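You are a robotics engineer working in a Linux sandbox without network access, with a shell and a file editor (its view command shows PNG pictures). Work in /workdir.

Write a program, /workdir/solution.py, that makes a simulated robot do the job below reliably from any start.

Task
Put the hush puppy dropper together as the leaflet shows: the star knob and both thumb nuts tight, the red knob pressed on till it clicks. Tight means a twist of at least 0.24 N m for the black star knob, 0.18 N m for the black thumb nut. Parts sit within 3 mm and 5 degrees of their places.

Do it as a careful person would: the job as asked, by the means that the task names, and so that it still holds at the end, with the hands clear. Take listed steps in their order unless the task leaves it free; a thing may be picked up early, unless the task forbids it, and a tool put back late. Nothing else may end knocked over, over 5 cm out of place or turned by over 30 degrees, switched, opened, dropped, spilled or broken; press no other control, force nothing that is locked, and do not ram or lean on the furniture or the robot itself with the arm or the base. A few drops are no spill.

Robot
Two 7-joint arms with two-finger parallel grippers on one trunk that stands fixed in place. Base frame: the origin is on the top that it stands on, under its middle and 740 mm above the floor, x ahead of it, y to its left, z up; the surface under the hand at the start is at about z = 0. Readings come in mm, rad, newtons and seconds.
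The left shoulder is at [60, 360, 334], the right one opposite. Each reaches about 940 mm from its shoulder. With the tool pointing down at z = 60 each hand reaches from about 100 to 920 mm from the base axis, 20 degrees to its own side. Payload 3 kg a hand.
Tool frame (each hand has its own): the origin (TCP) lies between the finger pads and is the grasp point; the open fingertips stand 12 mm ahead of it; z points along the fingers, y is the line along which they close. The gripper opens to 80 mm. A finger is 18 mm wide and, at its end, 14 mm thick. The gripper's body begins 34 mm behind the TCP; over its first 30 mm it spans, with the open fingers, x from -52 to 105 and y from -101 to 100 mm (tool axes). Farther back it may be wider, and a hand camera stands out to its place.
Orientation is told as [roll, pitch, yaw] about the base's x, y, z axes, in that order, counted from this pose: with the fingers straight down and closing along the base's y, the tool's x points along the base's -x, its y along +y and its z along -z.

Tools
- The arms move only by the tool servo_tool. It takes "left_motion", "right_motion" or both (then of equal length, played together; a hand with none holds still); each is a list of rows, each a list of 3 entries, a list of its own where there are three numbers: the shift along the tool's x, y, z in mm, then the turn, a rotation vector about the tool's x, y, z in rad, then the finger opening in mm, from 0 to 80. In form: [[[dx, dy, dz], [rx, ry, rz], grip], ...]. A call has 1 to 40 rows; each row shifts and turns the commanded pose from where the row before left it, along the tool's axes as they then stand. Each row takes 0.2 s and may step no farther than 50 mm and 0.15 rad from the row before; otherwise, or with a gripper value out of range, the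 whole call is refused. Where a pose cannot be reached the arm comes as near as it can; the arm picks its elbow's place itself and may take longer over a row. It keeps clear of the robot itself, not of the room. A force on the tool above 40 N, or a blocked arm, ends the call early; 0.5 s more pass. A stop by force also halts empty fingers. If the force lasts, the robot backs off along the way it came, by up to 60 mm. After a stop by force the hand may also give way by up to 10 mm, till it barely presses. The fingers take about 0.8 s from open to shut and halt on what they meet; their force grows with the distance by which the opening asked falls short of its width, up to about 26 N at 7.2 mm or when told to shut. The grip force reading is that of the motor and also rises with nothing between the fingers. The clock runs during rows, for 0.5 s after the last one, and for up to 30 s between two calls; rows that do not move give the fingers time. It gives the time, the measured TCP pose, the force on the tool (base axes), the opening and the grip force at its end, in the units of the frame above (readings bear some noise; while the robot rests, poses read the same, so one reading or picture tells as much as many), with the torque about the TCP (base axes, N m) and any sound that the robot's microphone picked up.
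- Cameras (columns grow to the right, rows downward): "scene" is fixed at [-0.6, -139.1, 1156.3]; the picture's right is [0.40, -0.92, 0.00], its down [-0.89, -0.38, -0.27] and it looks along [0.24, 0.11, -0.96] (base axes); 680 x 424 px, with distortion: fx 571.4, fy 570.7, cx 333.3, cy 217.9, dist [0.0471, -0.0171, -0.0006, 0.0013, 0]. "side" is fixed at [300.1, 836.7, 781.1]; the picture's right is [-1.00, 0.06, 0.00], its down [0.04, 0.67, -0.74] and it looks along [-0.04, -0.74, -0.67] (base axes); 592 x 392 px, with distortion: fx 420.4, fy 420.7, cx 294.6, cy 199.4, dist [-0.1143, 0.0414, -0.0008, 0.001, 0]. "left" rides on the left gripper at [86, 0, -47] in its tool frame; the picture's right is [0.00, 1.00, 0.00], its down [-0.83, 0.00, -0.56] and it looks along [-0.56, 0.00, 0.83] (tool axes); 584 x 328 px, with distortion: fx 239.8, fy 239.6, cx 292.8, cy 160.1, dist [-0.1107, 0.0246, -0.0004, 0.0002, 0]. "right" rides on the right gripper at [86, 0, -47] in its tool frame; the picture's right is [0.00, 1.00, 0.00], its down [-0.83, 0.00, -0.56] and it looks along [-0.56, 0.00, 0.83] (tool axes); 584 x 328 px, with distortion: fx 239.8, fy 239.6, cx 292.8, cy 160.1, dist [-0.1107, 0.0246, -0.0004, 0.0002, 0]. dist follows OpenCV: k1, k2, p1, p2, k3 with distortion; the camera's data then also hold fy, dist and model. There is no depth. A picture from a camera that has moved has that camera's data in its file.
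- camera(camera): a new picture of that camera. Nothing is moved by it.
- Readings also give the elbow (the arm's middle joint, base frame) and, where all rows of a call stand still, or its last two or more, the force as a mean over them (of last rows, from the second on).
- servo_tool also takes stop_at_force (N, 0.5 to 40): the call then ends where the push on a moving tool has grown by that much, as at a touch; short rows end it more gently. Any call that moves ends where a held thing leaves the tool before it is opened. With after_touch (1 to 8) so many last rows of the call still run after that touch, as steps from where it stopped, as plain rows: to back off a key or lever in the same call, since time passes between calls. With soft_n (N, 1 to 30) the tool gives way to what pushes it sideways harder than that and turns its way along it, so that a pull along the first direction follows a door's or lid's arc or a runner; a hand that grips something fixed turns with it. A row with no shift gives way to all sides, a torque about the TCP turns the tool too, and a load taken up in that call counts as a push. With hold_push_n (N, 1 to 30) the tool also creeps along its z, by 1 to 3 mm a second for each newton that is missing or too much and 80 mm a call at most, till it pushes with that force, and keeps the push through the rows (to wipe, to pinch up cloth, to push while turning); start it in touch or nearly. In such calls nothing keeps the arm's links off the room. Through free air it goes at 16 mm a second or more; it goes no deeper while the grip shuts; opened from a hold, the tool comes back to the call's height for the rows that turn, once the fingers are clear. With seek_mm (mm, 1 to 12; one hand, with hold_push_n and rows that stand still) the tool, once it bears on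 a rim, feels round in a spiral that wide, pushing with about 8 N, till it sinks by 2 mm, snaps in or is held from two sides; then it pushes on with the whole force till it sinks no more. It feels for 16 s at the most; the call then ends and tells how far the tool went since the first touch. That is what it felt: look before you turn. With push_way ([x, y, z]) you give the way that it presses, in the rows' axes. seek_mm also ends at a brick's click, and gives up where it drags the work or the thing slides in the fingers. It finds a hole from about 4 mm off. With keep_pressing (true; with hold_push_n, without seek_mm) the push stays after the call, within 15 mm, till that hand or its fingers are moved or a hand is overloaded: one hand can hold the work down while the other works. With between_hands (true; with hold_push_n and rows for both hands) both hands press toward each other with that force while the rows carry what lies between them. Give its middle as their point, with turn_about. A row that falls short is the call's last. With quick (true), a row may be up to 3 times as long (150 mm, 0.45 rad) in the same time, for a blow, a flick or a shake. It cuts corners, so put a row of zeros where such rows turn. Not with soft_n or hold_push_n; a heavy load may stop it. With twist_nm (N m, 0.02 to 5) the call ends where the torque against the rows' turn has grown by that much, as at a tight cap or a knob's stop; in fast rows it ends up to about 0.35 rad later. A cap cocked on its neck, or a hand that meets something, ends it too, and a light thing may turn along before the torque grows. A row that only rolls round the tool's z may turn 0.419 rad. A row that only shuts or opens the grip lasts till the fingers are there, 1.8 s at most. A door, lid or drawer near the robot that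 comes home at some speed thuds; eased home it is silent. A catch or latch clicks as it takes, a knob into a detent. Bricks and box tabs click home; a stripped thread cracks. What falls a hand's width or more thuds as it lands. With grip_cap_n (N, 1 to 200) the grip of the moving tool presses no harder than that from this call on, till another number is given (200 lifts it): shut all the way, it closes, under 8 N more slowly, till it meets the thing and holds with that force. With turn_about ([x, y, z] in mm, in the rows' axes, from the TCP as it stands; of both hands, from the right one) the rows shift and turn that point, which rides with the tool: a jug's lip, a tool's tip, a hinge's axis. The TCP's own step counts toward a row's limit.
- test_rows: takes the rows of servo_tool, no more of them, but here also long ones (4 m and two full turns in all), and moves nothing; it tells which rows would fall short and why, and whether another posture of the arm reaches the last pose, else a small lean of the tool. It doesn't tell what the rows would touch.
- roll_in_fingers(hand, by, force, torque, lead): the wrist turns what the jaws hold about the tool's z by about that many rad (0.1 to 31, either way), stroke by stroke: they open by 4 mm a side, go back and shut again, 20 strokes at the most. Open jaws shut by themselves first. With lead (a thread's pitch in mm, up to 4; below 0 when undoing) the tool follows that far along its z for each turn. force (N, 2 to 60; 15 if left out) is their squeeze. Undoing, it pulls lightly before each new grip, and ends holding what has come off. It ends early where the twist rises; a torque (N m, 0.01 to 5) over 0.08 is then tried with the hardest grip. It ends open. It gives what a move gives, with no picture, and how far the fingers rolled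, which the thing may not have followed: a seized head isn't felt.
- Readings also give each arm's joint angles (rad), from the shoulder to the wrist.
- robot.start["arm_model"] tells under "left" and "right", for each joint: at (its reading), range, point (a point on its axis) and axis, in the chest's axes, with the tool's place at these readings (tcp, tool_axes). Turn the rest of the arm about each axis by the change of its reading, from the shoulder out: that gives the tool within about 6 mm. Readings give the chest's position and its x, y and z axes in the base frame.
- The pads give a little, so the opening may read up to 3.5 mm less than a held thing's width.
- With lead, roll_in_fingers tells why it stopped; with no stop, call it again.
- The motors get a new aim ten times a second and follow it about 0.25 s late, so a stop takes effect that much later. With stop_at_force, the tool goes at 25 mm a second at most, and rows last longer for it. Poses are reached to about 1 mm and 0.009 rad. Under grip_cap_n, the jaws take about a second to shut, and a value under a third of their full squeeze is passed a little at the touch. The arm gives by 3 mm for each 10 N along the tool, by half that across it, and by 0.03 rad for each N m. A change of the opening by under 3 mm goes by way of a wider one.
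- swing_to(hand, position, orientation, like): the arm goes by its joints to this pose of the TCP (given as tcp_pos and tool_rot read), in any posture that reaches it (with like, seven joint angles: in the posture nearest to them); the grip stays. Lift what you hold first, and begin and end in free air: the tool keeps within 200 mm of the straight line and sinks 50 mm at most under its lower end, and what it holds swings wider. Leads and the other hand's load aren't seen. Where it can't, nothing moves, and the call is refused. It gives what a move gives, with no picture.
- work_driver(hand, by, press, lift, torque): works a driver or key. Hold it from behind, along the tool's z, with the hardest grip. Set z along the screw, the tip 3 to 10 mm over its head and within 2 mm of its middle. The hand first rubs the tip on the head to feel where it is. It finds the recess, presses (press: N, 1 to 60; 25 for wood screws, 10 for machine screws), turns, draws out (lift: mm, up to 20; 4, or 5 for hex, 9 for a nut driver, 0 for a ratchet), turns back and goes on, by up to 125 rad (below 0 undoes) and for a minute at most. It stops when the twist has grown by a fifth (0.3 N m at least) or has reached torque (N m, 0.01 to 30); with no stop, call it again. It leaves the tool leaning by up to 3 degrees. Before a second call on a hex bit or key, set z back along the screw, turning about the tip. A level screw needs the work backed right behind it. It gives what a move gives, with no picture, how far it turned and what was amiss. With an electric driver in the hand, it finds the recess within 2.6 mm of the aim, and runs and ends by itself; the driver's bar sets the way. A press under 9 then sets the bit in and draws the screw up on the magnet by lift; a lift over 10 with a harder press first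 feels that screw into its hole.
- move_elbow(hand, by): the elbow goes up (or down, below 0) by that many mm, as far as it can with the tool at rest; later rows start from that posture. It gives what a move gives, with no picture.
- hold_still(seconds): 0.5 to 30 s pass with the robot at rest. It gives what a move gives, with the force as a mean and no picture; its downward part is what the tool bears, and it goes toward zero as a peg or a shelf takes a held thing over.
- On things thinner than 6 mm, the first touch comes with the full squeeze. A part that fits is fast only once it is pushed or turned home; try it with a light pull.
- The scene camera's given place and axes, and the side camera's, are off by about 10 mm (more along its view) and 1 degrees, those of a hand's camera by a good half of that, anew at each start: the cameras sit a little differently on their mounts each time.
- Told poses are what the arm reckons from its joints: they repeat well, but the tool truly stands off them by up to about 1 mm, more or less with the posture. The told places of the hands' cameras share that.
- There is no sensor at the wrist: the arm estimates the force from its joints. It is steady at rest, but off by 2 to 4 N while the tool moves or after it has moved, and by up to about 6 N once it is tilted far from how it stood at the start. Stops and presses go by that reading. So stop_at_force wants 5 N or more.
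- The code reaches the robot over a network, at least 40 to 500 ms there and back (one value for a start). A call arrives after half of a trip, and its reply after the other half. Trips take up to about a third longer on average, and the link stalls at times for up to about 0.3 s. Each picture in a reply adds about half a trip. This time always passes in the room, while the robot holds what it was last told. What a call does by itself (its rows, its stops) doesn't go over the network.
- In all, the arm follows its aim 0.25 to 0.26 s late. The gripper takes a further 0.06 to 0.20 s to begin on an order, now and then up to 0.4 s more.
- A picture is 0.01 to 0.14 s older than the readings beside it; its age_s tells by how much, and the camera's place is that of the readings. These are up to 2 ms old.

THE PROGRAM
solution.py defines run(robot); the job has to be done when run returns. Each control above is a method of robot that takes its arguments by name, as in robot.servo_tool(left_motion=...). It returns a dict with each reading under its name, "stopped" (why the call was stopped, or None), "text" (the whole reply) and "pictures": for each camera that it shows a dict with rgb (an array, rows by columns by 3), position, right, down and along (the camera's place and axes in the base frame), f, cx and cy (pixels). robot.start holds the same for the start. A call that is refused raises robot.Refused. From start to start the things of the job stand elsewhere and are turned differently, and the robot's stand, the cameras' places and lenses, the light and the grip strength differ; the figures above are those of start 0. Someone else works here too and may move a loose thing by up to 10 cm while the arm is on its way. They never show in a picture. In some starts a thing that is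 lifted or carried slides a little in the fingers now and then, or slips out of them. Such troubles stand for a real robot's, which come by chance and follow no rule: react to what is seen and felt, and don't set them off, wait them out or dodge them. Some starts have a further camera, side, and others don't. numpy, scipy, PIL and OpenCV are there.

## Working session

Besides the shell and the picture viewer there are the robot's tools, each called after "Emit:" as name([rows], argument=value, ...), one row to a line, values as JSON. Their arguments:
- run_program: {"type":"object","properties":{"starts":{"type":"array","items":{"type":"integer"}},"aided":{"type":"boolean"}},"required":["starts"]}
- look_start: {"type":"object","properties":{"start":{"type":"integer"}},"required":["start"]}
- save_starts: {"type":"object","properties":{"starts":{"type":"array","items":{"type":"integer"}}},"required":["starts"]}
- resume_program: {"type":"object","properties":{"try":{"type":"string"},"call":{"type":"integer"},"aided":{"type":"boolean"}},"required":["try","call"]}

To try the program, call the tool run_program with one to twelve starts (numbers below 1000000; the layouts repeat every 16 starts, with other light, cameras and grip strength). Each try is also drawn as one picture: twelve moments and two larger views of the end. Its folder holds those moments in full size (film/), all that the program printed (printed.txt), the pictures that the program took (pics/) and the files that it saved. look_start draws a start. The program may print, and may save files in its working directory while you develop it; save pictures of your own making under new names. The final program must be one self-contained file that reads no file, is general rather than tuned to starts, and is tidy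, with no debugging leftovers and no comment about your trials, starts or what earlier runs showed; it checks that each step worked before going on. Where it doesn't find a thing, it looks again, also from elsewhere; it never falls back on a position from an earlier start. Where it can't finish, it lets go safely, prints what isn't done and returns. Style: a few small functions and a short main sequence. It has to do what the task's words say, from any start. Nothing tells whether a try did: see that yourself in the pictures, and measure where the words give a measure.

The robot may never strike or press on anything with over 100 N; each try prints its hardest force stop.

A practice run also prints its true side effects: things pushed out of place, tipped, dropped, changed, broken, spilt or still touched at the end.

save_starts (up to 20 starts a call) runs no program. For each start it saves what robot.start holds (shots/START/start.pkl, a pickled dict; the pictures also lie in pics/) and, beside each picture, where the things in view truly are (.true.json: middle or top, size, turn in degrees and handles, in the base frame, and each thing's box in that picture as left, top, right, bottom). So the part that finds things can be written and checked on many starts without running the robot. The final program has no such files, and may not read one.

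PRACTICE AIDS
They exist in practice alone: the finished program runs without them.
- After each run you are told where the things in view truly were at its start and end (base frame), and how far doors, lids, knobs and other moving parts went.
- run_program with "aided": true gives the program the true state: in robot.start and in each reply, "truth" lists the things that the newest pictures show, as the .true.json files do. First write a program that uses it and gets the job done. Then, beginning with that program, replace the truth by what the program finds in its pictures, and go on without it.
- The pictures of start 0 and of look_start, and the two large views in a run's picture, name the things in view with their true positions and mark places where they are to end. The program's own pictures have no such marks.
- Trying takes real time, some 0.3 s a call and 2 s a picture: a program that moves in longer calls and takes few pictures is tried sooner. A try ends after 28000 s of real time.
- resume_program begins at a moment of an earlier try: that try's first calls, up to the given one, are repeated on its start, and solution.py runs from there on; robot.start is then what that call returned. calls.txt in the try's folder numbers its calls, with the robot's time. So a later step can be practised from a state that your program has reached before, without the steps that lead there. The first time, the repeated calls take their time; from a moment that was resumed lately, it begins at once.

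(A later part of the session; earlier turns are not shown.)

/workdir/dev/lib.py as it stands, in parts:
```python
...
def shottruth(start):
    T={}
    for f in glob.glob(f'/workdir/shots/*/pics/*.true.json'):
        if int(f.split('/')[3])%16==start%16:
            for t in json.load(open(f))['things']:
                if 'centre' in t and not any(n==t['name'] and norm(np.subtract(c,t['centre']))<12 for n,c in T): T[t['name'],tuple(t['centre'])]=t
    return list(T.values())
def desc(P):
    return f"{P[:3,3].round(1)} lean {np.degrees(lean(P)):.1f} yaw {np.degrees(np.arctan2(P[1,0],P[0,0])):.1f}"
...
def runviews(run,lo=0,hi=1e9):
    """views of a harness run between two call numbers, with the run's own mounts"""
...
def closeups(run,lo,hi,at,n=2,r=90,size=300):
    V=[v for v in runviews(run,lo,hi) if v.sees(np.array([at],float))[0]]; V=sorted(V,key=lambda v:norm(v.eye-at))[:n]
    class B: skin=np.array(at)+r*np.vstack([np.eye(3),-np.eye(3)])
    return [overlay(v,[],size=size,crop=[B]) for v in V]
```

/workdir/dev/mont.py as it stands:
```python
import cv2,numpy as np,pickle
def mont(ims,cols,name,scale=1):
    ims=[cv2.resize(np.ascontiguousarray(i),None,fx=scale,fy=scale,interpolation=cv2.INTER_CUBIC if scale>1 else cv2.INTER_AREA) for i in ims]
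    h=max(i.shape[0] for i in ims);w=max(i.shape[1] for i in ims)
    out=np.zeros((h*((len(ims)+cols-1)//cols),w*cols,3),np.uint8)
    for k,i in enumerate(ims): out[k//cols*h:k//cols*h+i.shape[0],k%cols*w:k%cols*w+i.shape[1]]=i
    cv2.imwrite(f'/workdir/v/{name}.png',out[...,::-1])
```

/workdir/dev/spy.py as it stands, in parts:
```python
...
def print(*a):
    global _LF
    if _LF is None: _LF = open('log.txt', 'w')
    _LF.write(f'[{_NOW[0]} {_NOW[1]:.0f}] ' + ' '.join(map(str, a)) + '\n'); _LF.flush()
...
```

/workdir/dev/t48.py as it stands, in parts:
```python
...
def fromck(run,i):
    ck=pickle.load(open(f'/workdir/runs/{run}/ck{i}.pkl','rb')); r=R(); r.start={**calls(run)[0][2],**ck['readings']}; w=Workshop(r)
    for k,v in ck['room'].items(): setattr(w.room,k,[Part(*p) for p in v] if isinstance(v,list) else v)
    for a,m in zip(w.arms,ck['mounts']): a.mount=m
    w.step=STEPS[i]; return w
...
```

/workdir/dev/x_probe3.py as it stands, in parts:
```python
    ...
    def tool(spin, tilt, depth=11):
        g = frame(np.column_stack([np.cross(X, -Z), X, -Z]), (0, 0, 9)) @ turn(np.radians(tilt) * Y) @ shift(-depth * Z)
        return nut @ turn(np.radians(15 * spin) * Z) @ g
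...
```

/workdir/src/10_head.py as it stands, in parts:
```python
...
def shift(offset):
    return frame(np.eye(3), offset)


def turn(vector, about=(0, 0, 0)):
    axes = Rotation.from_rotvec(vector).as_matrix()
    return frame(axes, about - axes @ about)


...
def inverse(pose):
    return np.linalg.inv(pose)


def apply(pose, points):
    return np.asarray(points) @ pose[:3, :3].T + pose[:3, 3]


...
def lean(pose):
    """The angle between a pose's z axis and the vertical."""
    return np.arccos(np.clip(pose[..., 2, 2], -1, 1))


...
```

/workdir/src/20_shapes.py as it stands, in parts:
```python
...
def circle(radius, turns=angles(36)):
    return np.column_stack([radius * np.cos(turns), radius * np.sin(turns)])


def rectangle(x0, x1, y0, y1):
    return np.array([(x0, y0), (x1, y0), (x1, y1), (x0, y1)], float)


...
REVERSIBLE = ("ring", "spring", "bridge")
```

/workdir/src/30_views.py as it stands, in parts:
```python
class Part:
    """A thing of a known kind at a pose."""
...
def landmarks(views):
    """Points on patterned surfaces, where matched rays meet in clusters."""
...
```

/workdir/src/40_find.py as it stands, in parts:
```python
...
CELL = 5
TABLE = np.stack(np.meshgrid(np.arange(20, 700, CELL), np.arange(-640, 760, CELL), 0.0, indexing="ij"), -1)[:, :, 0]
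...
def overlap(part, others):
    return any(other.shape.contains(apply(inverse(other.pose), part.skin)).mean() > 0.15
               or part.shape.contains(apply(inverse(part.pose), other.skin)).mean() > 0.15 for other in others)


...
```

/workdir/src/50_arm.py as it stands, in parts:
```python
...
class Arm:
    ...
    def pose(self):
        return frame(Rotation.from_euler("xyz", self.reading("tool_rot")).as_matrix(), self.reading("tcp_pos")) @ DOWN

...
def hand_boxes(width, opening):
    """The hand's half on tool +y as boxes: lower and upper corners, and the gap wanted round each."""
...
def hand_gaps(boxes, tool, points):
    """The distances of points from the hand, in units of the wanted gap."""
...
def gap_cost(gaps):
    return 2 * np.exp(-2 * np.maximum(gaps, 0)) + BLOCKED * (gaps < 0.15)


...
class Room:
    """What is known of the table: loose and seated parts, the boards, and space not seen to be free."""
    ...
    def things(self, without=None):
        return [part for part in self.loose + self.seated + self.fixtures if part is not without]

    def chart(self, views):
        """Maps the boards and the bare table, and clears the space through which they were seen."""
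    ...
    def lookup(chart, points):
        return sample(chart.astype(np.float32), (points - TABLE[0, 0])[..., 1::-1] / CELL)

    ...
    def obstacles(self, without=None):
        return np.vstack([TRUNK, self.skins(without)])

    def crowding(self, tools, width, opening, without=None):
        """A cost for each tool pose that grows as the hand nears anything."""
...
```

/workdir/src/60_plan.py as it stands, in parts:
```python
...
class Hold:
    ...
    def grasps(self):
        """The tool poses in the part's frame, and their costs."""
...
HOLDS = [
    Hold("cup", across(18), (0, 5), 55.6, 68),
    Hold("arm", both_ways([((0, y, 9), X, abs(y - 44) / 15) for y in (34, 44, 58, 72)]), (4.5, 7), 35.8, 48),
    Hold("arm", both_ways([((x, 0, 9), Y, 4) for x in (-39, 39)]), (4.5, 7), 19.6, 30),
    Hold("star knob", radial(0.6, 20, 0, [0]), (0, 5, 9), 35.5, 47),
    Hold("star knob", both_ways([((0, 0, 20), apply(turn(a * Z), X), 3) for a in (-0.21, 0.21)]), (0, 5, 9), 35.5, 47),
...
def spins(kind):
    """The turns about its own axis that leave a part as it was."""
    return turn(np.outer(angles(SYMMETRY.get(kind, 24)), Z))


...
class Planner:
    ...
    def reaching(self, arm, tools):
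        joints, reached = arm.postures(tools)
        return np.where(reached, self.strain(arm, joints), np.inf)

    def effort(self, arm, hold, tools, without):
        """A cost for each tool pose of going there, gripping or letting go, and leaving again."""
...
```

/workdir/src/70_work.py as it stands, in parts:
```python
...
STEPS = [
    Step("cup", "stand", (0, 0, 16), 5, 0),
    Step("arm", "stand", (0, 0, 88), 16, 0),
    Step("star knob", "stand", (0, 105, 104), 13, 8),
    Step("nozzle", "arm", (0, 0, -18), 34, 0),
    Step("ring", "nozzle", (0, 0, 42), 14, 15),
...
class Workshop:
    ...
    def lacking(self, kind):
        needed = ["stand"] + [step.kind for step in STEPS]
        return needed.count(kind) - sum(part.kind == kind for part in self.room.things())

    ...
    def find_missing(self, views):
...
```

View /workdir/v/a.png

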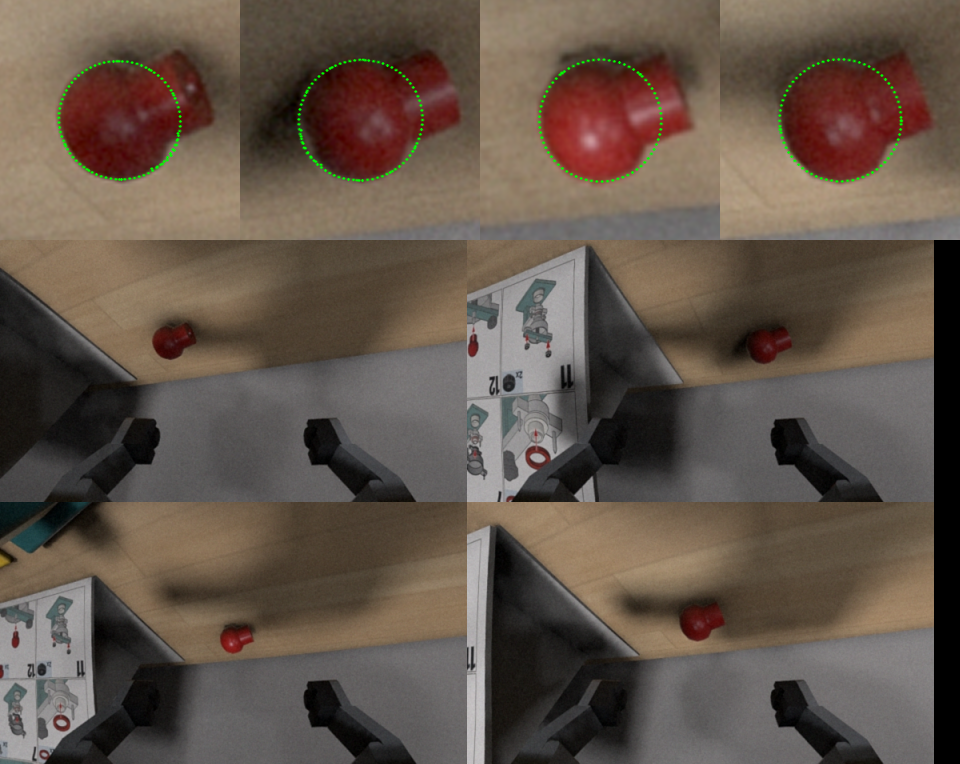

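```bash
cd /workdir && cat > dev/t81.py <<'E'
exec(open('/workdir/dev/lib.py').read())
I=closeups('026_start58',595,702,(377,56,22),4,50,240)+closeups('026_start65',700,802,(502,140,9),4,110,240)+closeups('026_start68',813,915,(458,-7,17),4,110,240)+closeups('026_start59',213,313,(400,-60,20),4,130,240)
mont(I,4,'a')
E
python3 dev/t81.py; dev/L 026_start59 1 | head -32 | cut -c1-170; dev/L 026_start59 8 | head -12 | cut -c1-170
```

```text
[158 246] ===== 1 arm
[158 246] choose arm right total 2.2 direct fitter right 0.1 tilt 15 world 15 [0. 46. 16.]
[160 263] cruise right 0 0.2 [[296.0, 146.0, 186.0], [296.0, 266.0, 190.0], [277.0, 310.0, 187.0]] [0. 0. -0. 0. 0. -0. -0.8]
[161 267] REFUSED swing_to it found no way there; nothing moved [296. 266. 190.]
[179 288] seen arm 0.66 [-0.34 -0.57 -0.23] at [210.3 313.8 7.3] lean 0.0 | err [0.7 -0.4 -0.7] tilt 0
[184 296] gripped 35.6 43.0 [-2.1 -0.7 -0.4]
[187 299] load [-0.01 0.07 -0.12] [-0. -0.2 0.06] 0.60 -> 0.59 at [210.7 313.8 57.6] lean 0.1 | err [1.2 -0.4 -0.5] tilt 0
[189 301] cruise right 1 0.3 [[256.0, 311.0, 116.0], [331.0, 234.0, 157.0], [385.0, 144.0, 166.0]] [0.8 -0.5 -1.1 0. 1. -0.2 -0.9]
[204 320] load [-0.04 0. -0.04] [-0. -0.07 -0.01] 0.64 -> 0.63 at [339.8 144.9 142.5] lean 0.3 | err [1.2 -0.3 -0.3] tilt 0
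[204 320] adjust stand 2 [-0.01 -0.52 -0.] 0.07 at [339.8 144.7 -0.] lean 0.0 | err [0.8 -1.2 -0.5] tilt 0
[204 320] adjust stand 2 [-0. -0.04 -0.] 0.07 at [339.8 144.7 -0.] lean 0.0 | err [0.8 -1.3 -0.5] tilt 0
[204 320] follow stand 0.07190305276071472 [703.76 22.34 5.8]
[204 320] adjust stand 1 [0.02 -0.04 0.] 0.12 at [348.2 -77.5 5.8] lean 0.0 | err [-60.4 -217. 5.3] tilt 0
[207 335] felt [16.44 20.03 16.35] [-1.6 0. -2.2]
[208 347] felt [17.34 20.63 -63.65] [-1.6 -1.1 -2.3]
[213 353] adjust stand 2 [0.07 -0.79 -0.] 0.10 at [348.2 -78.2 -0.] lean 0.0 | err [-60.3 -217.3 -0.5] tilt 0
[213 353] adjust stand 2 [-0.05 -0.16 0.01] 0.10 at [348.2 -78.4 0.] lean 0.0 | err [-60.3 -217.4 -0.5] tilt 0
[213 353] follow stand 0.10202319826370287 [0. 0. 0.]
[213 353] adjust stand 1 [-0. 0.04 -0.] 0.09 at [348.2 -78.4 0.] lean 0.0 | err [-60.3 -217.4 -0.5] tilt 0
[213 353] seated arm [6.62 -1.85 -60.53] 0.53 at [354.8 -80.2 27.5] lean 3.5 | err [-0.7 0.4 2.7] tilt 5
[213 353] Setback with the arm: the arm does not sit right
[213 353] choose arm left total inf STAGED fitter left 0.1 tilt 15 world 14 [0. 35. 13.]
[213 353] Setback with the arm: no hand can get at the arm
[215 357] cruise right 9 29.2 [[144.0, -38.0, 282.0], [144.0, -38.0, 300.0], [340.0, -385.0, 390.0]] [1.2 -2. -1.5 0.1 1.3 -0.5 3.]
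[228 379] cruise left 0 0.3 [[276.0, 500.0, 300.0], [313.0, 263.0, 300.0], [276.0, 187.0, 303.0]] [0.6 0.1 -0.5 0. -0.3 -0.1 1.]
[235 390] cruise left 0 0.1 [[276.0, 188.0, 302.0], [340.0, 206.0, 294.0], [362.0, 211.0, 294.0]] [0. 0. -0. 0. -0. -0. -1.1]
[242 402] cruise left 0 0.1 [[361.0, 211.0, 295.0], [398.0, 430.0, 295.0], [380.0, 503.0, 304.0]] [-0.3 0. 0.3 0. 0.1 -0. -0.9]
[253 418] cruise left 1 0.1 [[399.0, 346.0, 304.0], [372.0, 188.0, 298.0], [260.0, 24.0, 298.0]] [0.5 0. -0.5 -0. -0.1 0. 1.5]
[260 430] cruise left 0 0.1 [[260.0, 24.0, 297.0], [340.0, 176.0, 269.0], [349.0, 227.0, 269.0]] [-0.2 0. 0.2 -0. 0.1 0. -2.5]
[267 443] cruise left 0 0.2 [[348.0, 227.0, 268.0], [366.0, 560.0, 268.0], [290.0, 660.0, 390.0]] [-0.5 0. 0.5 0. 0.3 -0. 2.]
[276 458] cruise right 0 0.1 [[363.0, -336.0, 302.0], [365.0, -318.0, 300.0], [368.0, -316.0, 300.0]] [0. -0. -0. 0. -0. -0. 1.1]
[283 470] cruise right 2 0.2 [[368.0, -316.0, 300.0], [331.0, -67.0, 275.0], [331.0, -67.0, 275.0]] [0.4 0. -0.4 0. -0.2 -0. -0.1]
[1667 2844] ===== 8 bridge
[1667 2844] choose bridge left total inf STAGED fitter right 0.7 tilt 15 world 90 [-2. 0. 13.]
[1667 2844] Setback with the bridge: no hand can get at the bridge
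[1669 2847] cruise right 3 0.3 [[361.0, 107.0, 276.0], [415.0, -17.0, 276.0], [340.0, -385.0, 390.0]] [-0.3 -0. 0.3 -0. 0. 0. 1.6]
[1674 2858] cruise left 0 0.1 [[290.0, 660.0, 391.0], [407.0, 511.0, 301.0], [425.0, 452.0, 301.0]] [0.4 0. -0.4 -0. -0.1 0. -0.1]
[1681 2868] cruise left 0 0.1 [[426.0, 452.0, 301.0], [354.0, 513.0, 299.0], [330.0, 531.0, 299.0]] [-0.3 0. 0.2 -0. 0.1 0. 0.9]
[1688 2880] cruise left 1 0.3 [[331.0, 530.0, 299.0], [358.0, 343.0, 297.0], [278.0, 184.0, 297.0]] [0.4 -0. -0.4 0. -0.3 -0.1 0.8]
[1695 2891] cruise left 0 0.2 [[278.0, 184.0, 297.0], [341.0, 221.0, 287.0], [361.0, 235.0, 287.0]] [-0. 0. 0. -0. 0. 0. -1.3]
[1702 2903] cruise left 0 0.1 [[361.0, 234.0, 287.0], [393.0, 451.0, 287.0], [373.0, 523.0, 304.0]] [-0.2 0. 0.2 0. 0.1 -0. -1.3]
[1713 2918] cruise left 0 0.1 [[435.0, 359.0, 302.0], [291.0, 131.0, 302.0], [210.0, 81.0, 303.0]] [0.7 0.1 -0.7 -0. -0.2 0. 1.2]
[1720 2930] cruise left 0 0.1 [[210.0, 81.0, 303.0], [359.0, 129.0, 278.0], [402.0, 162.0, 277.0]] [-0.2 0. 0.2 0. 0.1 -0. -2.5]
[1727 2943] cruise left 0 0.1 [[402.0, 162.0, 277.0], [388.0, 564.0, 277.0], [290.0, 660.0, 390.0]] [-0.6 0. 0.6 0. 0.3 -0. 2.1]
```

View /workdir/v/a.png

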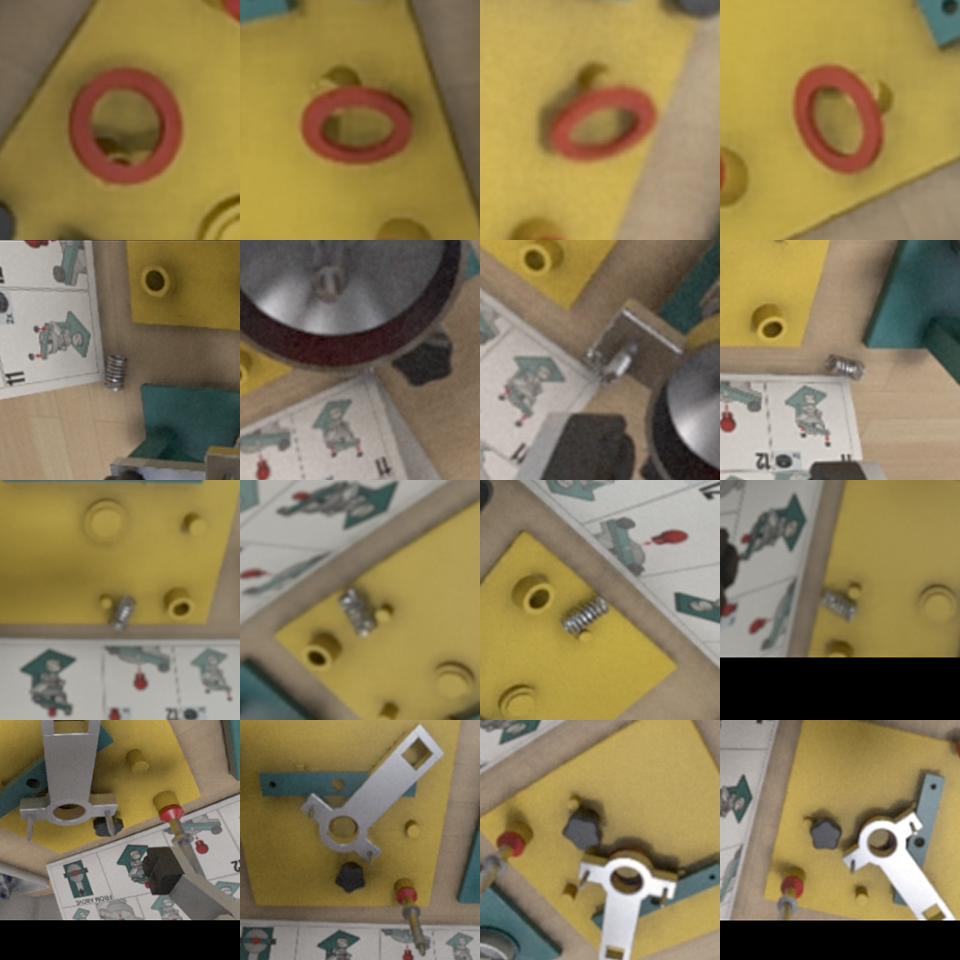

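```bash
cd /workdir && cp -r src dev/old/src_026 && cat > dev/state.py <<'E'
__name__='x'
exec(open('/workdir/dev/t48.py').read())
def state(run,i,lo,hi,fresh=False):
    """the room after the survey whose views lie between two calls"""
    w=fromck(run,i); fn=f'/workdir/runs/{run}/state{hi}.pkl'
    if fresh or not os.path.exists(fn):
        V=runviews(run,lo,hi); earlier,w.room.loose=[p for p in w.room.loose if p.kind!=STEPS[i].kind],[]; w.find_missing(V)
        for part in earlier:
            if w.lacking(part.kind) and not overlap(part,w.room.things()): w.room.loose.append(part)
        w.room.chart(V)
        pickle.dump({k:[(p.kind,p.pose) for p in v] if isinstance(v,list) else v for k,v in vars(w.room).items()},open(fn,'wb'))
    for k,v in pickle.load(open(fn,'rb')).items(): setattr(w.room,k,[Part(*p) for p in v] if isinstance(v,list) else v)
    return w
def plot(w,marks=(),s=4):
    r=w.room; im=np.zeros(TABLE.shape[:2]+(3,),np.uint8); im[r.bare]=(150,120,80); im[r.floor>0]=(190,170,40)
    H=np.zeros(TABLE.shape[:2]); R=H.copy(); ij=tuple(((r.unseen-TABLE[0,0])[:,:2].T/CELL).round().astype(int)); np.maximum.at(H,ij,r.unseen[:,2]); np.maximum.at(R,ij,r.unseen[:,2]*(r.risk>1))
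    H,R=(ndimage.maximum_filter(a,3) for a in (H,R)); im[H>0]=np.stack([R*.9,0*H+30,60+H*.7],-1)[H>0]
    im=cv2.resize(im,None,fx=s,fy=s,interpolation=cv2.INTER_NEAREST)
    px=lambda p:tuple((((np.asarray(p)-TABLE[0,0])[1::-1]/CELL+.5)*s).round().astype(int).tolist())
    for p in r.things():
        for q in p.skin: cv2.circle(im,px(q),0,(255,255,255))
    for q,c in marks: cv2.circle(im,px(q),4,c,-1)
    return im[::-1,::-1]
CASES=[('026_start58',4,595,702),('026_start65',7,700,802),('026_start68',7,813,915),('026_start63',11,1509,1606)]
E
cat > dev/t82.py <<'E'
exec(open('/workdir/dev/state.py').read())
I=[]
for c in CASES:
    w=state(*c); part=next(p for p in w.room.loose if p.kind==w.step.kind); I.append(plot(w,[(part.centre,(0,255,0))],2))
mont(I,2,'a')
E
export OMP_NUM_THREADS=1 OPENBLAS_NUM_THREADS=1; time python3 dev/t82.py | cut -c1-120 | grep -e spring -e ring -e "red knob"
```

```text
found ring 0.73 at [375.8  55.2  19.4] lean 31.6
found red knob 0.77 at [ 378.1 -238.2    0.5] lean 0.0
found spring 0.68 at [251.9  26.6   7.3] lean 0.0
found red knob 0.83 at [ 172.6 -137.5    0.6] lean 0.0
found spring 0.52 at [  72.6 -274.6    7.9] lean 57.9
found red knob 0.74 at [140.4  78.7   0.4] lean 0.0
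found spring 0.56 at [443.3  -1.   15.1] lean 90.0
found red knob 0.52 at [641.1  77.7  15.7] lean 90.0
real	0m25.169s
user	0m26.662s
sys	0m0.563s
```

View /workdir/v/a.png

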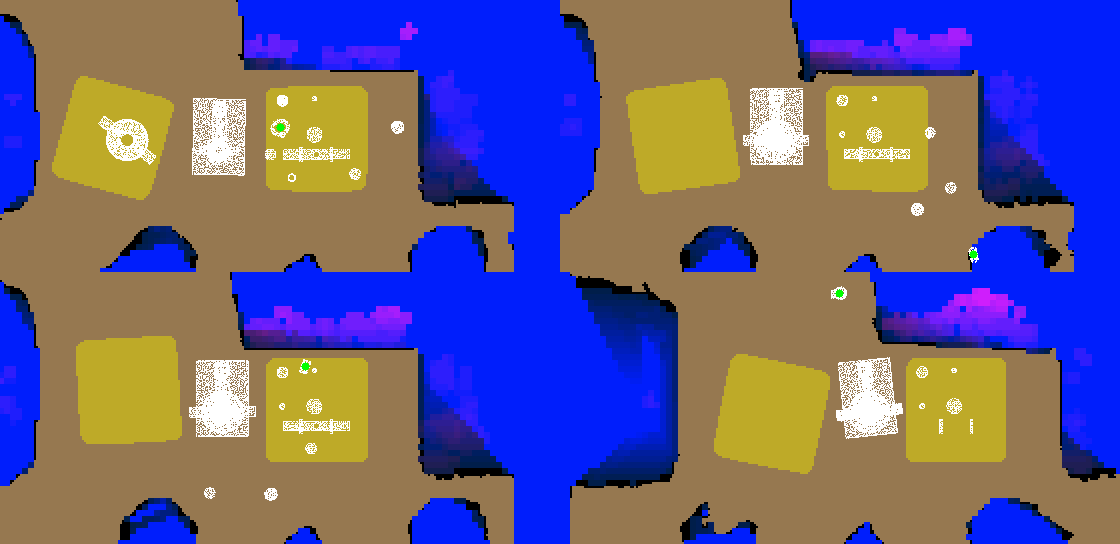

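```bash
cd /workdir && cat >> dev/state.py <<'E'
def parts_cost(w,arm,hold,tool,part):
    r=w.room; boxes=low,high,wanted=hand_boxes(hold.width,hold.opening)
    corners=np.array([np.where(pick,low,high)*(1,side,1) for *pick,side in product((0,1),(0,1),(0,1),(1,-1))]); placed=apply(tool,corners)
    fl=((placed[...,2]-r.lookup(r.floor,placed))/wanted).min(); g=hand_gaps(boxes,tool,r.obstacles(part))
    return dict(reach=w.planner.reaching(arm,tool[None])[0],floor=gap_cost(2*fl),wall=gap_cost((TABLE[-1,0,0]-placed[...,0].max())/20),solid=gap_cost(g.min()),unseen=r.risk[hand_gaps(boxes,tool,r.unseen)<1].sum())
def why(w,part,n=4):
    poses=part.pose@spins(part.kind)
    if part.kind in REVERSIBLE: poses=np.concatenate([poses,poses@turn(np.pi*X,part.shape.centre)])
    for hold in [h for h in HOLDS if h.kind==part.kind]:
        T=(poses@hold.grasps[0][:,None]).reshape(-1,4,4); T=T[lean(T)>1.9]; c=w.room.crowding(T,hold.width,hold.opening,part)
        for arm in w.arms:
            tot=c+np.minimum(w.planner.reaching(arm,T),300)
            for i in np.argsort(tot)[:n]: print(hold.width,arm.side,T[i,:3,3].round(),T[i,:3,2].round(1),{k:round(float(v),1) for k,v in parts_cost(w,arm,hold,T[i],part).items()},'effort %.1f'%w.planner.effort(arm,hold,T[i][None],part)[0])
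E
cat > dev/t82.py <<'E'
exec(open('/workdir/dev/state.py').read())
for c in CASES:
    w=state(*c); part=next(p for p in w.room.loose if p.kind==w.step.kind); print(c)
    if '65' in c[0]: part.pose=shift((500,156,9.7))@turn(np.pi/2*X)
    why(w,part,1)
w=fromck('026_start59',8); part=next(p for p in w.room.loose if p.kind=='bridge'); print(desc(part.pose),[ (p.kind,desc(p.pose)) for p in w.room.fixtures]); why(w,part,1)
for s in range(16):
    print(s,[(t['centre'],t.get('size'),t.get('yaw')) for t in shottruth(s) if 'leaflet' in t['name']][:1])
E
export OMP_NUM_THREADS=1 OPENBLAS_NUM_THREADS=1; time python3 dev/t82.py | sed "s/'//g" | cut -c1-160; dev/L 026_start68 7 8 | grep -v cruise | cut -c1-140 | head -40
```

```text
(026_start58, 4, 595, 702)
8.7 left [375.  76.  30.] [ 0.  -0.2 -1. ] {reach: 0.7, floor: 0.0, wall: 0.0, solid: 102.0, unseen: 0.0} effort inf
8.7 right [379.  76.  27.] [ 0.  -0.3 -1. ] {reach: 0.5, floor: 0.0, wall: 0.0, solid: 102.0, unseen: 0.0} effort inf
(026_start65, 7, 700, 802)
19.4 left [500. 134.  14.] [ 0.   0.5 -0.9] {reach: 0.2, floor: 101.6, wall: 0.0, solid: 0.2, unseen: 362.1} effort inf
19.4 right [498. 129.  18.] [ 0.3  0.  -1. ] {reach: 1.0, floor: 1.2, wall: 0.0, solid: 1.0, unseen: 94.8} effort 100.6
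32.5 left [502. 139.  14.] [-0.5 -0.  -0.9] {reach: 0.1, floor: 101.6, wall: 0.0, solid: 0.0, unseen: 423.4} effort inf
32.5 right [502. 139.  14.] [-0.5 -0.  -0.9] {reach: 0.2, floor: 101.6, wall: 0.0, solid: 0.0, unseen: 423.4} effort inf
(026_start68, 7, 813, 915)
19.4 left [455.  -8.  24.] [ 0.1  0.3 -1. ] {reach: 0.1, floor: 102.0, wall: 0.0, solid: 102.0, unseen: 0.2} effort inf
19.4 right [472.  -7.  23.] [-0.4 -0.3 -0.8] {reach: 0.1, floor: 102.0, wall: 0.0, solid: 0.0, unseen: 755.4} effort inf
32.5 left [456. -13.  27.] [ 0.2  0.5 -0.9] {reach: 0.1, floor: 0.0, wall: 0.0, solid: 0.0, unseen: 92.5} effort 94.7
32.5 right [456. -13.  27.] [ 0.2  0.5 -0.9] {reach: 0.9, floor: 0.0, wall: 0.0, solid: 0.0, unseen: 92.5} effort 102.0
(026_start63, 11, 1509, 1606)
32 left [643.  56.  20.] [ 0.  -0.3 -1. ] {reach: 0.2, floor: 0.0, wall: 102.0, solid: 0.0, unseen: 0.0} effort inf
32 right [643.  54.  20.] [-0.   0.3 -1. ] {reach: 0.3, floor: 0.0, wall: 102.0, solid: 0.0, unseen: 3.9} effort inf
[196.1 746.9  12.5] lean 90.0 yaw 90.4 [(pegs, [359.4 -80.6   8. ] lean 0.0 yaw -0.2)]
[695 1021] ===== 7 spring
[695 1021] choose spring left total 20.7 STAGED fitter right 1.3 tilt 90 world 1 [0. 14. 16.]
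[721 1066] seen spring 0.61 [-1.06 0.34 2.15] at [461.5 -204.5 9.5] lean 90.0 | err [-0.4 -0.4 0.5] tilt 90
[721 1066] choose spring left total 15.9 STAGED fitter right 1.3 tilt 90 world 15 [0. 14. 16.]
[738 1088] seen spring 0.55 [-2.35 -0.3 0.04] at [457.8 -204.9 9.5] lean 90.0 | err [-2.8 -0.7 0.5] tilt 90
[738 1088] choose spring left total 15.9 STAGED fitter right 1.3 tilt 90 world 16 [0. 14. 16.]
[755 1109] seen spring 0.60 [-1.26 0.3 -0.02] at [458.9 -204.5 9.5] lean 90.0 | err [-4. -0.4 0.5] tilt 90
[760 1117] gripped 31.8 39.5 [0.2 1.7 1.1]
[763 1120] load [-0.02 -0.01 -0.04] [0. -0.01 -0.] 0.10 -> 0.21 at [458.9 -203.9 59.8] lean 90.0 | err [-5. -0.9 0.8] tilt 89
[763 1120] put down 10.336008576936077 [375. -131.5 18.] 89.99999999999999
[771 1141] load [0.01 -0.01 0.02] [0. 0.01 -0.] 0.32 -> 0.38 at [375.5 -131.6 67.5] lean 89.9 | err [-4.6 0.6 1.6] tilt 89
[775 1148] choose spring right total 4.1 direct fitter right 1.3 tilt 45 world 45 [0. 4. 31.]
[801 1189] seen spring 0.54 [2.83 -1.14 -2.7] at [377.1 -99.9 17.6] lean 90.0 | err [1. -0. 0.6] tilt 90
[806 1197] gripped 17.4 40.0 [-1.1 1.3 2.8]
[809 1200] load [-1. -0.07 3.85] [0.03 7.01 -0.05] 0.12 -> 0.39 at [376.9 -98.2 65.7] lean 97.0 | err [-0.1 0.8 -3.3] tilt 90
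[812 1205] STOP servo_tool stopped in row 11 (right hand): the held thing left the tool; the commanded pose is now the measured one
[812 1205] NOTE heard thud
[812 1205] MOVED valve spring [378. -115. 107.] -> [458. -7. 17.] tilt 90 hand 286
[812 1205] Setback with the spring: the spring slipped out of the fingers
[915 1367] found bridge 0.76 at [311.2 -35.1 15.1] lean 0.0 | err [0.2 -0.1 -0.9] tilt 0
[915 1367] found red knob 0.74 at [140.4 78.7 0.4] lean 0.0 | err [0.4 -0.3 0.] tilt 0
[915 1367] found thumb nut 0.89 at [143.5 232.1 0.4] lean 0.0 | err [0.5 0.1 0.4] tilt 0
[915 1367] found thumb nut 0.74 at [255.1 -22. 7.6] lean 0.0 | err [0.1 0. -0.4] tilt 0
[915 1367] found spring 0.56 at [443.3 -1. 15.1] lean 90.0 | err [0.5 0.5 -1.9] tilt 90
[915 1367] choose spring left total 110.4 STAGED fitter right 1.3 tilt 90 world 31 [0. 14. 16.]
[915 1367] Setback with the spring: no hand can get at the spring
[1022 1557] found bridge 0.79 at [311.2 -35. 16.] lean 0.0 | err [0.2 0. -0.] tilt 0
[1022 1557] found red knob 0.81 at [140.3 78.7 0.8] lean 0.0 | err [0.3 -0.3 0.4] tilt 0
[1022 1557] found thumb nut 0.76 at [255. -22.2 7.] lean 0.0 | err [0. -0.2 -1.] tilt 0
[1022 1557] found thumb nut 0.76 at [143.6 232.3 -0.6] lean 0.0 | err [0.6 0.3 -0.6] tilt 0
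[1022 1557] found spring 0.54 at [440.8 -5.9 16.] lean 90.0 | err [-1.1 -1. -1.] tilt 90
[1022 1557] choose spring left total 30.7 STAGED fitter right 1.3 tilt 90 world 1 [0. 9. 16.]
[1035 1602] MOVED dropper leaflet [600. -65. 133.] -> [619. -66. 133.] tilt 0 hand 113
[1048 1612] seen spring 0.47 [-0.31 0.28 1.49] at [440.4 -9.1 17.5] lean 90.0 | err [-1.4 -0.7 0.5] tilt 90
[1048 1612] choose spring right total 16.4 STAGED fitter right 1.3 tilt 105 world 15 [0. 9. 25.]
[1074 1661] seen spring 0.47 [1.25 -0.2 -0.01] at [441.6 -8.7 17.5] lean 90.0 | err [-0.2 -0.9 0.5] tilt 90
[1079 1669] gripped 17.3 40.3 [-0.8 1.1 -0.2]
[1082 1672] load [-0.02 -0.01 -0.04] [0. 0.05 -0.] 0.26 -> 0.33 at [441.2 -8.6 67.1] lean 90.0 | err [3.4 0.1 7.1] tilt 109
[1082 1672] put down 10.493327941911728 [385. -101.5 18.] 89.99999999999999
[1090 1695] load [-0.02 0.04 -0.06] [0. 0.08 0.02] 0.27 -> 0.35 at [384.8 -101.8 67.7] lean 90.0 | err [-0.2 3.4 7.7] tilt 109/workdir/src/50_arm.py:285: RuntimeWarning: Mean of empty slice.
  middle, spread = tools[:, :3, 3].mean(0), norm(np.ptp(tools[:, :3, 3], axis=0)) + 260
numpy/_core/_methods.py:136: RuntimeWarning: invalid value encountered in divide
  ret = um.true_divide(
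Traceback (most recent call last):
  File "/workdir/dev/t82.py", line 6, in <module>
    w=fromck('026_start59',8); part=next(p for p in w.room.loose if p.kind=='bridge'); print(desc(part.pose),[ (p.kind,desc(p.pose)) for p in w.room.fixtures]); why(w,part,1)
                                                                                                                                                                 ~~~^^^^^^^^^^
  File "<string>", line 34, in why
  File "/workdir/src/50_arm.py", line 285, in crowding
    middle, spread = tools[:, :3, 3].mean(0), norm(np.ptp(tools[:, :3, 3], axis=0)) + 260
                                                   ~~~~~~^^^^^^^^^^^^^^^^^^^^^^^^^
ValueError: zero-size array to reduction operation maximum which has no identity

real	0m4.559s
user	0m4.470s
sys	0m0.088s
```

```bash
cd /workdir && cat > dev/t82.py <<'E'
exec(open('/workdir/dev/state.py').read())
for s in range(16):
    print(s,[(t['centre'],t.get('size'),t.get('yaw')) for t in shottruth(s) if 'leaflet' in t['name']][:1],sorted({t['name'] for t in shottruth(s) if t['name'] not in _NAMES}))
I=[]
for run in ['026_start68','026_start65','026_start63','026_start58','026_start54','026_start67']:
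    V=runviews(run,0,120)[:15]; M=landmarks(V); t=next(t for t in shottruth(int(run[9:])) if 'leaflet' in t['name'])
    P=shift((*t['centre'][:2],0))@turn(np.radians(t['yaw'])*Z); L=apply(inverse(P),M); L=L[(abs(L[:,0])<230)&(abs(L[:,1])<130)]
    im=np.zeros((300,800,3),np.uint8)
    for x,y,z in L: cv2.circle(im,(int(150+y),int(290-z)),1,(255,255,255)); cv2.circle(im,(int(550+x),int(290-z)),1,(255,255,0))
    cv2.rectangle(im,(150-96,290),(150+96,25),(0,255,0)); cv2.rectangle(im,(340,290),(760,25),(0,255,0)); I.append(im); print(run,len(M),len(L),np.polyfit(L[:,2],L[:,1],1))
mont(I,2,'a',.7)
E
export OMP_NUM_THREADS=1 OPENBLAS_NUM_THREADS=1; time python3 dev/t82.py | sed "s/'//g" | cut -c1-220
```

```text
0 [([567.0, -206.0, 133.0], [420.0, 193.0, 265.0], -89.0)] [blue napkin, dropper leaflet, white linen tray]
1 [([609.0, -62.0, 133.0], [420.0, 193.0, 265.0], -91.0)] [dropper leaflet, yellow parts board, yellow peg board]
2 [([609.0, -48.0, 133.0], [420.0, 193.0, 265.0], -87.0)] [blue napkin, dropper leaflet, white linen tray]
3 [([601.0, -35.0, 133.0], [420.0, 193.0, 265.0], -91.0)] [blue napkin, dropper leaflet, yellow parts board]
4 [([600.0, -65.0, 133.0], [420.0, 193.0, 265.0], -90.0)] [dropper leaflet, yellow parts board, yellow peg board]
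5 [([620.0, -154.0, 133.0], [420.0, 193.0, 265.0], -90.0)] [blue napkin, dropper leaflet, yellow peg board]
6 [([613.0, -43.0, 133.0], [420.0, 193.0, 265.0], -92.0)] [blue napkin, dropper leaflet, yellow peg board]
7 [([613.0, -13.0, 133.0], [420.0, 193.0, 265.0], -93.0)] [dropper leaflet, yellow parts board, yellow peg board]
8 [([601.0, -144.0, 133.0], [420.0, 193.0, 265.0], -92.0)] [dropper leaflet, yellow parts board, yellow peg board]
9 [([616.0, -44.0, 133.0], [420.0, 193.0, 265.0], -90.0)] [blue napkin, dropper leaflet, yellow parts board, yellow peg board]
10 [([618.0, -66.0, 133.0], [420.0, 193.0, 265.0], -91.0)] [blue napkin, dropper leaflet, yellow parts board]
11 [([608.0, -72.0, 133.0], [420.0, 193.0, 265.0], -92.0)] [blue napkin, dropper leaflet, yellow peg board]
12 [([600.0, -265.0, 133.0], [420.0, 193.0, 265.0], -90.0)] [blue napkin, dropper leaflet, red napkin]
13 [([614.0, -77.0, 133.0], [420.0, 193.0, 265.0], -91.0)] [dropper leaflet, yellow parts board, yellow peg board]
14 [([611.0, -47.0, 133.0], [420.0, 193.0, 265.0], -89.0)] [blue napkin, dropper leaflet, yellow peg board]
15 [([606.0, -263.0, 133.0], [420.0, 193.0, 265.0], -93.0)] [blue napkin, dropper leaflet, yellow parts board, yellow peg board]
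026_start68 1162 604 [  0.57 -99.81]
026_start65 1022 516 [   0.57 -100.25]
026_start63 535 397 [  0.57 -98.28]
026_start58 829 435 [   0.56 -100.32]
026_start54 1042 529 [   0.57 -100.11]
026_start67 900 341 [   0.58 -100.11]
real	0m7.907s
user	0m10.890s
sys	0m0.226s
```

View /workdir/v/a.png

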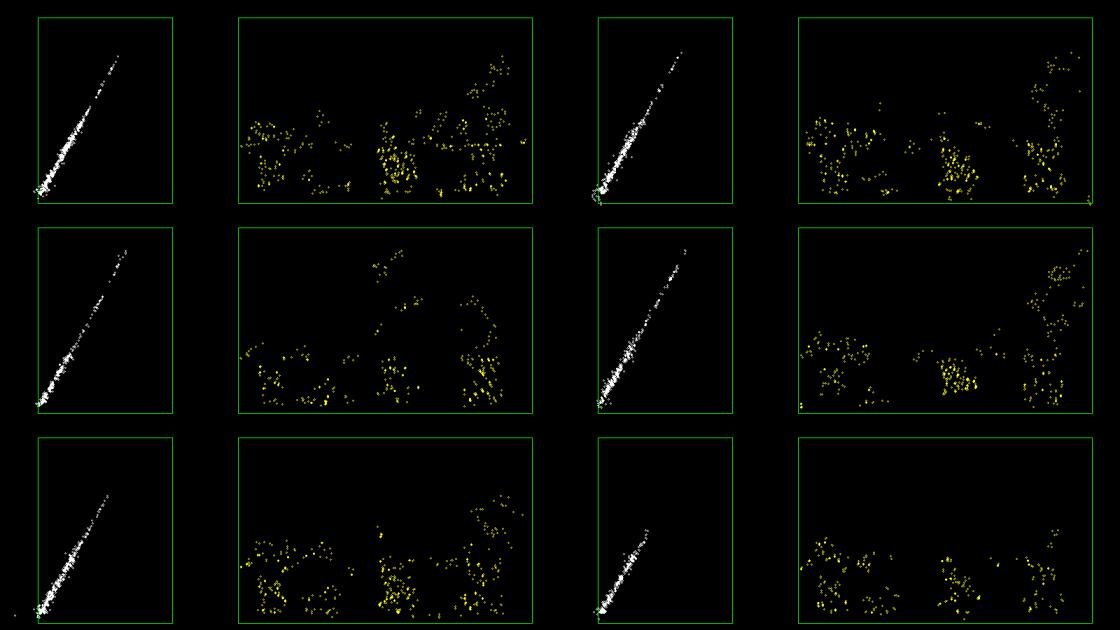

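```bash
cd /workdir && dev/L 026_start65 7 9 | grep -v -e cruise -e "found [brt]" | cut -c1-150 | tail -42; grep -n -i "hopper" runs/026_start65/log.txt | tail -3 | cut -c1-200
```

```text
[1407 2385] found spring 0.50 at [497.3 124.1 10.] lean 90.0 | err [-0.1 -0.4 1.] tilt 90
[1407 2385] choose spring right total 62.5 STAGED fitter right 1.3 tilt 90 world 0 [0. 14. 16.]
[1424 2420] seen spring 0.54 [0.52 0.02 -0.48] at [497.7 124.2 9.5] lean 90.0 | err [0.4 -0.3 0.5] tilt 90
[1427 2426] NOTE the right forearm leant on something, up to 18 N 
[1427 2426] MOVED batter hopper [346. 214. 169.] -> [340. 213. 171.] tilt 6 hand 227
[1428 2427] NOTE the right forearm leant on something, up to 16 N 
[1429 2428] NOTE the right forearm leant on something, up to 7 N 
[1429 2428] gripped 31.9 31.3 [0.1 -0.1 3.2]
[1430 2430] MOVED batter hopper [340. 213. 171.] -> [345. 215. 168.] tilt 0 hand 198
[1432 2432] load [-0. -0.03 -0.] [0. -0. -0.] 0.31 -> 0.33 at [497.7 124.4 58.7] lean 90.0 | err [-0.6 -0.1 0.7] tilt 90
[1432 2432] put down 13.388700015702462 [378.25 -104.29 18.] 89.99999999999999
[1440 2459] load [0.01 -0.05 0.04] [0.01 0.02 -0.01] 0.41 -> 0.43 at [377.7 -104.4 67.8] lean 89.8 | err [-0.4 -0.4 0.9] tilt 90
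[1444 2467] choose spring right total 5.5 direct fitter right 1.3 tilt 45 world 45 [0. 6. 33.]
[1465 2502] seen spring 0.58 [-0.15 1.43 -0.05] at [361.3 -74.2 17.6] lean 90.0 | err [-0.6 1.8 0.6] tilt 90
[1470 2511] gripped 17.4 31.1 [0.8 -0.4 -0.5]
[1473 2514] load [-1.58 -0.16 2.62] [0.09 5.27 -0.08] 0.34 -> 0.56 at [360.7 -74.3 65.6] lean 95.2 | err [-0.1 1.9 -3.9] tilt 90
[1489 2536] load [-0.01 0.03 0.] [-0.01 -0.01 0.01] 0.38 -> 0.44 at [344.2 214.6 272.4] lean 0.4 | err [-3.8 0.7 -1.4] tilt 5
[1489 2536] adjust stand 8 [0.01 -0.12 -0.] 0.62 at [345.3 214.4 -0.] lean 0.0 | err [0.3 -0.3 -0.5] tilt 0
[1489 2536] adjust stand 8 [-0.1 0.03 -0.16] 0.62 at [345.2 214.4 -0.2] lean 0.0 | err [0.2 -0.2 -0.7] tilt 0
[1489 2536] adjust plunger 1 [-0.08 -0.12 -0.06] 0.67 at [345. 214.8 103.9] lean 0.1 | err [0.1 -0.1 -0.1] tilt 0
[1492 2542] felt [0.48 0.62 54.23] [1.6 -1.2 0.7]
[1493 2563] felt [-2.42 0.72 -1.57] [1. -3.2 7.1]
[1506 2577] adjust stand 8 [-0.1 -0.36 0.] 0.55 at [345.1 214.1 0.] lean 0.0 | err [0.1 -0.8 -0.5] tilt 0
[1506 2577] adjust stand 8 [0.26 -0.11 0.2] 0.56 at [345.4 213.9 0.2] lean 0.0 | err [0.4 -0.8 -0.3] tilt 0
[1506 2577] adjust plunger 1 [-0.04 -0.39 -0.03] 0.67 at [345. 214. 104.3] lean 0.2 | err [0.2 -0.1 0.3] tilt 0
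[1506 2577] seated spring [0.12 -0.27 -0.65] 0.59 at [345.4 213.7 163.6] lean 0.0 | err [-0.6 -0.3 -0.2] tilt 0
[1506 2577] ===== 8 bridge
[1506 2577] choose bridge right total 1.1 direct fitter right 0.7 tilt 0 world 0 [0. 0. 13.]
[1527 2605] seen bridge 0.83 [-0.17 1.44 -0.91] at [310.7 -34.2 15.4] lean 0.0 | err [-0.3 0.8 -0.6] tilt 0
[1532 2614] gripped 23.9 31.0 [0.6 0. 0.]
[1535 2617] load [-0.59 -0.02 -0.06] [-0.01 0.12 -0.04] 0.65 -> 0.72 at [310.5 -33.5 65.] lean 0.2 | err [0.5 0.5 -1.] tilt 0
[1551 2637] load [-0.03 -0.01 0.02] [-0. 0. -0.01] 0.64 -> 0.64 at [344.7 215.4 274.] lean 0.3 | err [0.7 1.4 0.] tilt 0
[1551 2637] adjust stand 9 [0.35 0.56 -0.] 0.62 at [345.7 214.5 -0.] lean 0.0 | err [0.7 -0.3 -0.5] tilt 0
[1551 2637] adjust stand 9 [0.03 0.03 -0.15] 0.62 at [345.8 214.5 -0.2] lean 0.0 | err [0.8 -0.3 -0.7] tilt 0
[1551 2637] adjust hopper 1 [0.18 0.01 0.01] 0.63 at [345.6 215.5 116.4] lean 0.0 | err [0.6 0.5 -0.1] tilt 0
[1554 2646] felt [0.02 -0.09 0.12] [-0.1 0.4 1.2]
[1554 2646] felt [0.02 -0.09 0.12] [-0.1 0.4 1.2]
[1567 2658] adjust stand 9 [-0.02 -0.14 -0.] 0.67 at [345.8 214.4 -0.] lean 0.0 | err [0.8 -0.5 -0.5] tilt 0
[1567 2658] adjust stand 9 [0.01 0.04 -0.25] 0.68 at [345.8 214.4 -0.3] lean 0.0 | err [0.8 -0.4 -0.8] tilt 0
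[1567 2658] adjust hopper 1 [0.11 0.02 0.] 0.74 at [345.7 215.4 116.3] lean 0.0 | err [0.7 0.4 -0.2] tilt 0
[1567 2658] seated bridge [0.2 -0.41 -0.22] 0.74 at [345.9 215. 196.1] lean 0.0 | err [-0.1 0. -0.9] tilt 0
[1567 2658] ===== 9 thumb nut
432:[1708 2895]   adjust hopper 1 [ 0.06 -0.25  0.  ] 0.67 at [345.2 214.2 116.6] lean 0.0 | err [ 0.2  0.2 -0.9] tilt 0
445:[1758 2970]   adjust hopper 1 [ 0.02 -0.21  0.03] 0.69 at [343.9 214.  116.4] lean 0.0 | err [-1.1  0.  -1.1] tilt 0
450:[1774 2989]   adjust hopper 1 [-0.07  0.02 -0.  ] 0.74 at [344.4 214.3 116.9] lean 0.0 | err [ 0.4  0.3 -0.6] tilt 0
```

```bash
cd /workdir && cat > dev/t82.py <<'E'
exec(open('/workdir/dev/state.py').read())
TABLE = np.stack(np.meshgrid(np.arange(20, 800, CELL), np.arange(-640, 760, CELL), 0.0, indexing="ij"), -1)[:, :, 0]
seen={}
for f in sorted(glob.glob('/workdir/runs/02[3-6]*/ck0.pkl'))[::-1]:
    run=f.split('/')[3]; s=int(run[9:])
    if seen.setdefault(s%16,0)>1: continue
    seen[s%16]+=1
    w=fromck(run,0); V=runviews(run,0,125)[:15]; r=Room(); r.loose,r.seated=w.room.loose,w.room.seated; r.chart(V)
    far=[TABLE[:,0,0][r.bare[:,j]].max() for j in range(160,250,15)]; t=next(t for t in shottruth(s) if 'leaflet' in t['name'])
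    print(run,s%16,'leaflet back',t['centre'][0]+96,np.array(far),[a.axes[5].round(1) for a in w.arms] if len(seen)<2 else '')
E
export OMP_NUM_THREADS=1 OPENBLAS_NUM_THREADS=1; time python3 dev/t82.py | sort -k2 -n | cut -c1-220
```

```text
025_start32 0 leaflet back 663.0 [675. 675. 675. 675. 675. 675.] 
025_start49 1 leaflet back 705.0 [615. 725. 725. 725. 725. 725.] 
026_start65 1 leaflet back 705.0 [560. 725. 725. 725. 725. 725.] 
023_start34 2 leaflet back 705.0 [505. 725. 725. 725. 725. 725.] 
025_start50 2 leaflet back 705.0 [505. 725. 725. 725. 725. 725.] 
025_start51 3 leaflet back 697.0 [505. 720. 725. 725. 725. 725.] 
026_start67 3 leaflet back 697.0 [505. 725. 725. 725. 725. 725.] 
025_start52 4 leaflet back 696.0 [575. 725. 725. 725. 725. 725.] 
026_start68 4 leaflet back 696.0 [565. 725. 725. 725. 725. 725.] [array([ 0.2,  1. , -0. ]), array([-0.4,  0.9,  0. ])]
023_start37 5 leaflet back 716.0 [725. 725. 725. 725. 725. 725.] 
026_start53 5 leaflet back 716.0 [725. 725. 725. 725. 725. 725.] 
023_start38 6 leaflet back 709.0 [520. 720. 720. 720. 720. 720.] 
026_start54 6 leaflet back 709.0 [520. 720. 725. 720. 725. 725.] 
025_start39 7 leaflet back 709.0 [520. 695. 725. 725. 725. 725.] 
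023_start40 8 leaflet back 697.0 [720. 720. 725. 725. 725. 725.] 
025_start56 8 leaflet back 697.0 [725. 725. 725. 725. 725. 725.] 
023_start41 9 leaflet back 712.0 [515. 725. 725. 725. 725. 725.] 
026_start57 9 leaflet back 712.0 [515. 720. 725. 725. 725. 720.] 
023_start42 10 leaflet back 714.0 [625. 725. 725. 725. 725. 725.] 
026_start58 10 leaflet back 714.0 [625. 725. 725. 725. 725. 725.] 
023_start43 11 leaflet back 704.0 [625. 720. 725. 725. 725. 725.] 
026_start59 11 leaflet back 704.0 [725. 725. 725. 725. 725. 725.] 
025_start44 12 leaflet back 696.0 [725. 725. 725. 725. 725. 725.] 
023_start45 13 leaflet back 710.0 [685. 720. 725. 725. 725. 725.] 
026_start61 13 leaflet back 710.0 [665. 725. 725. 725. 725. 725.] 
025_start46 14 leaflet back 707.0 [510. 725. 725. 725. 725. 725.] 
025_start47 15 leaflet back 702.0 [725. 725. 725. 725. 725. 725.] 
026_start63 15 leaflet back 702.0 [725. 725. 725. 725. 725. 725.] 
real	0m45.823s
user	0m56.109s
sys	0m3.254s
```

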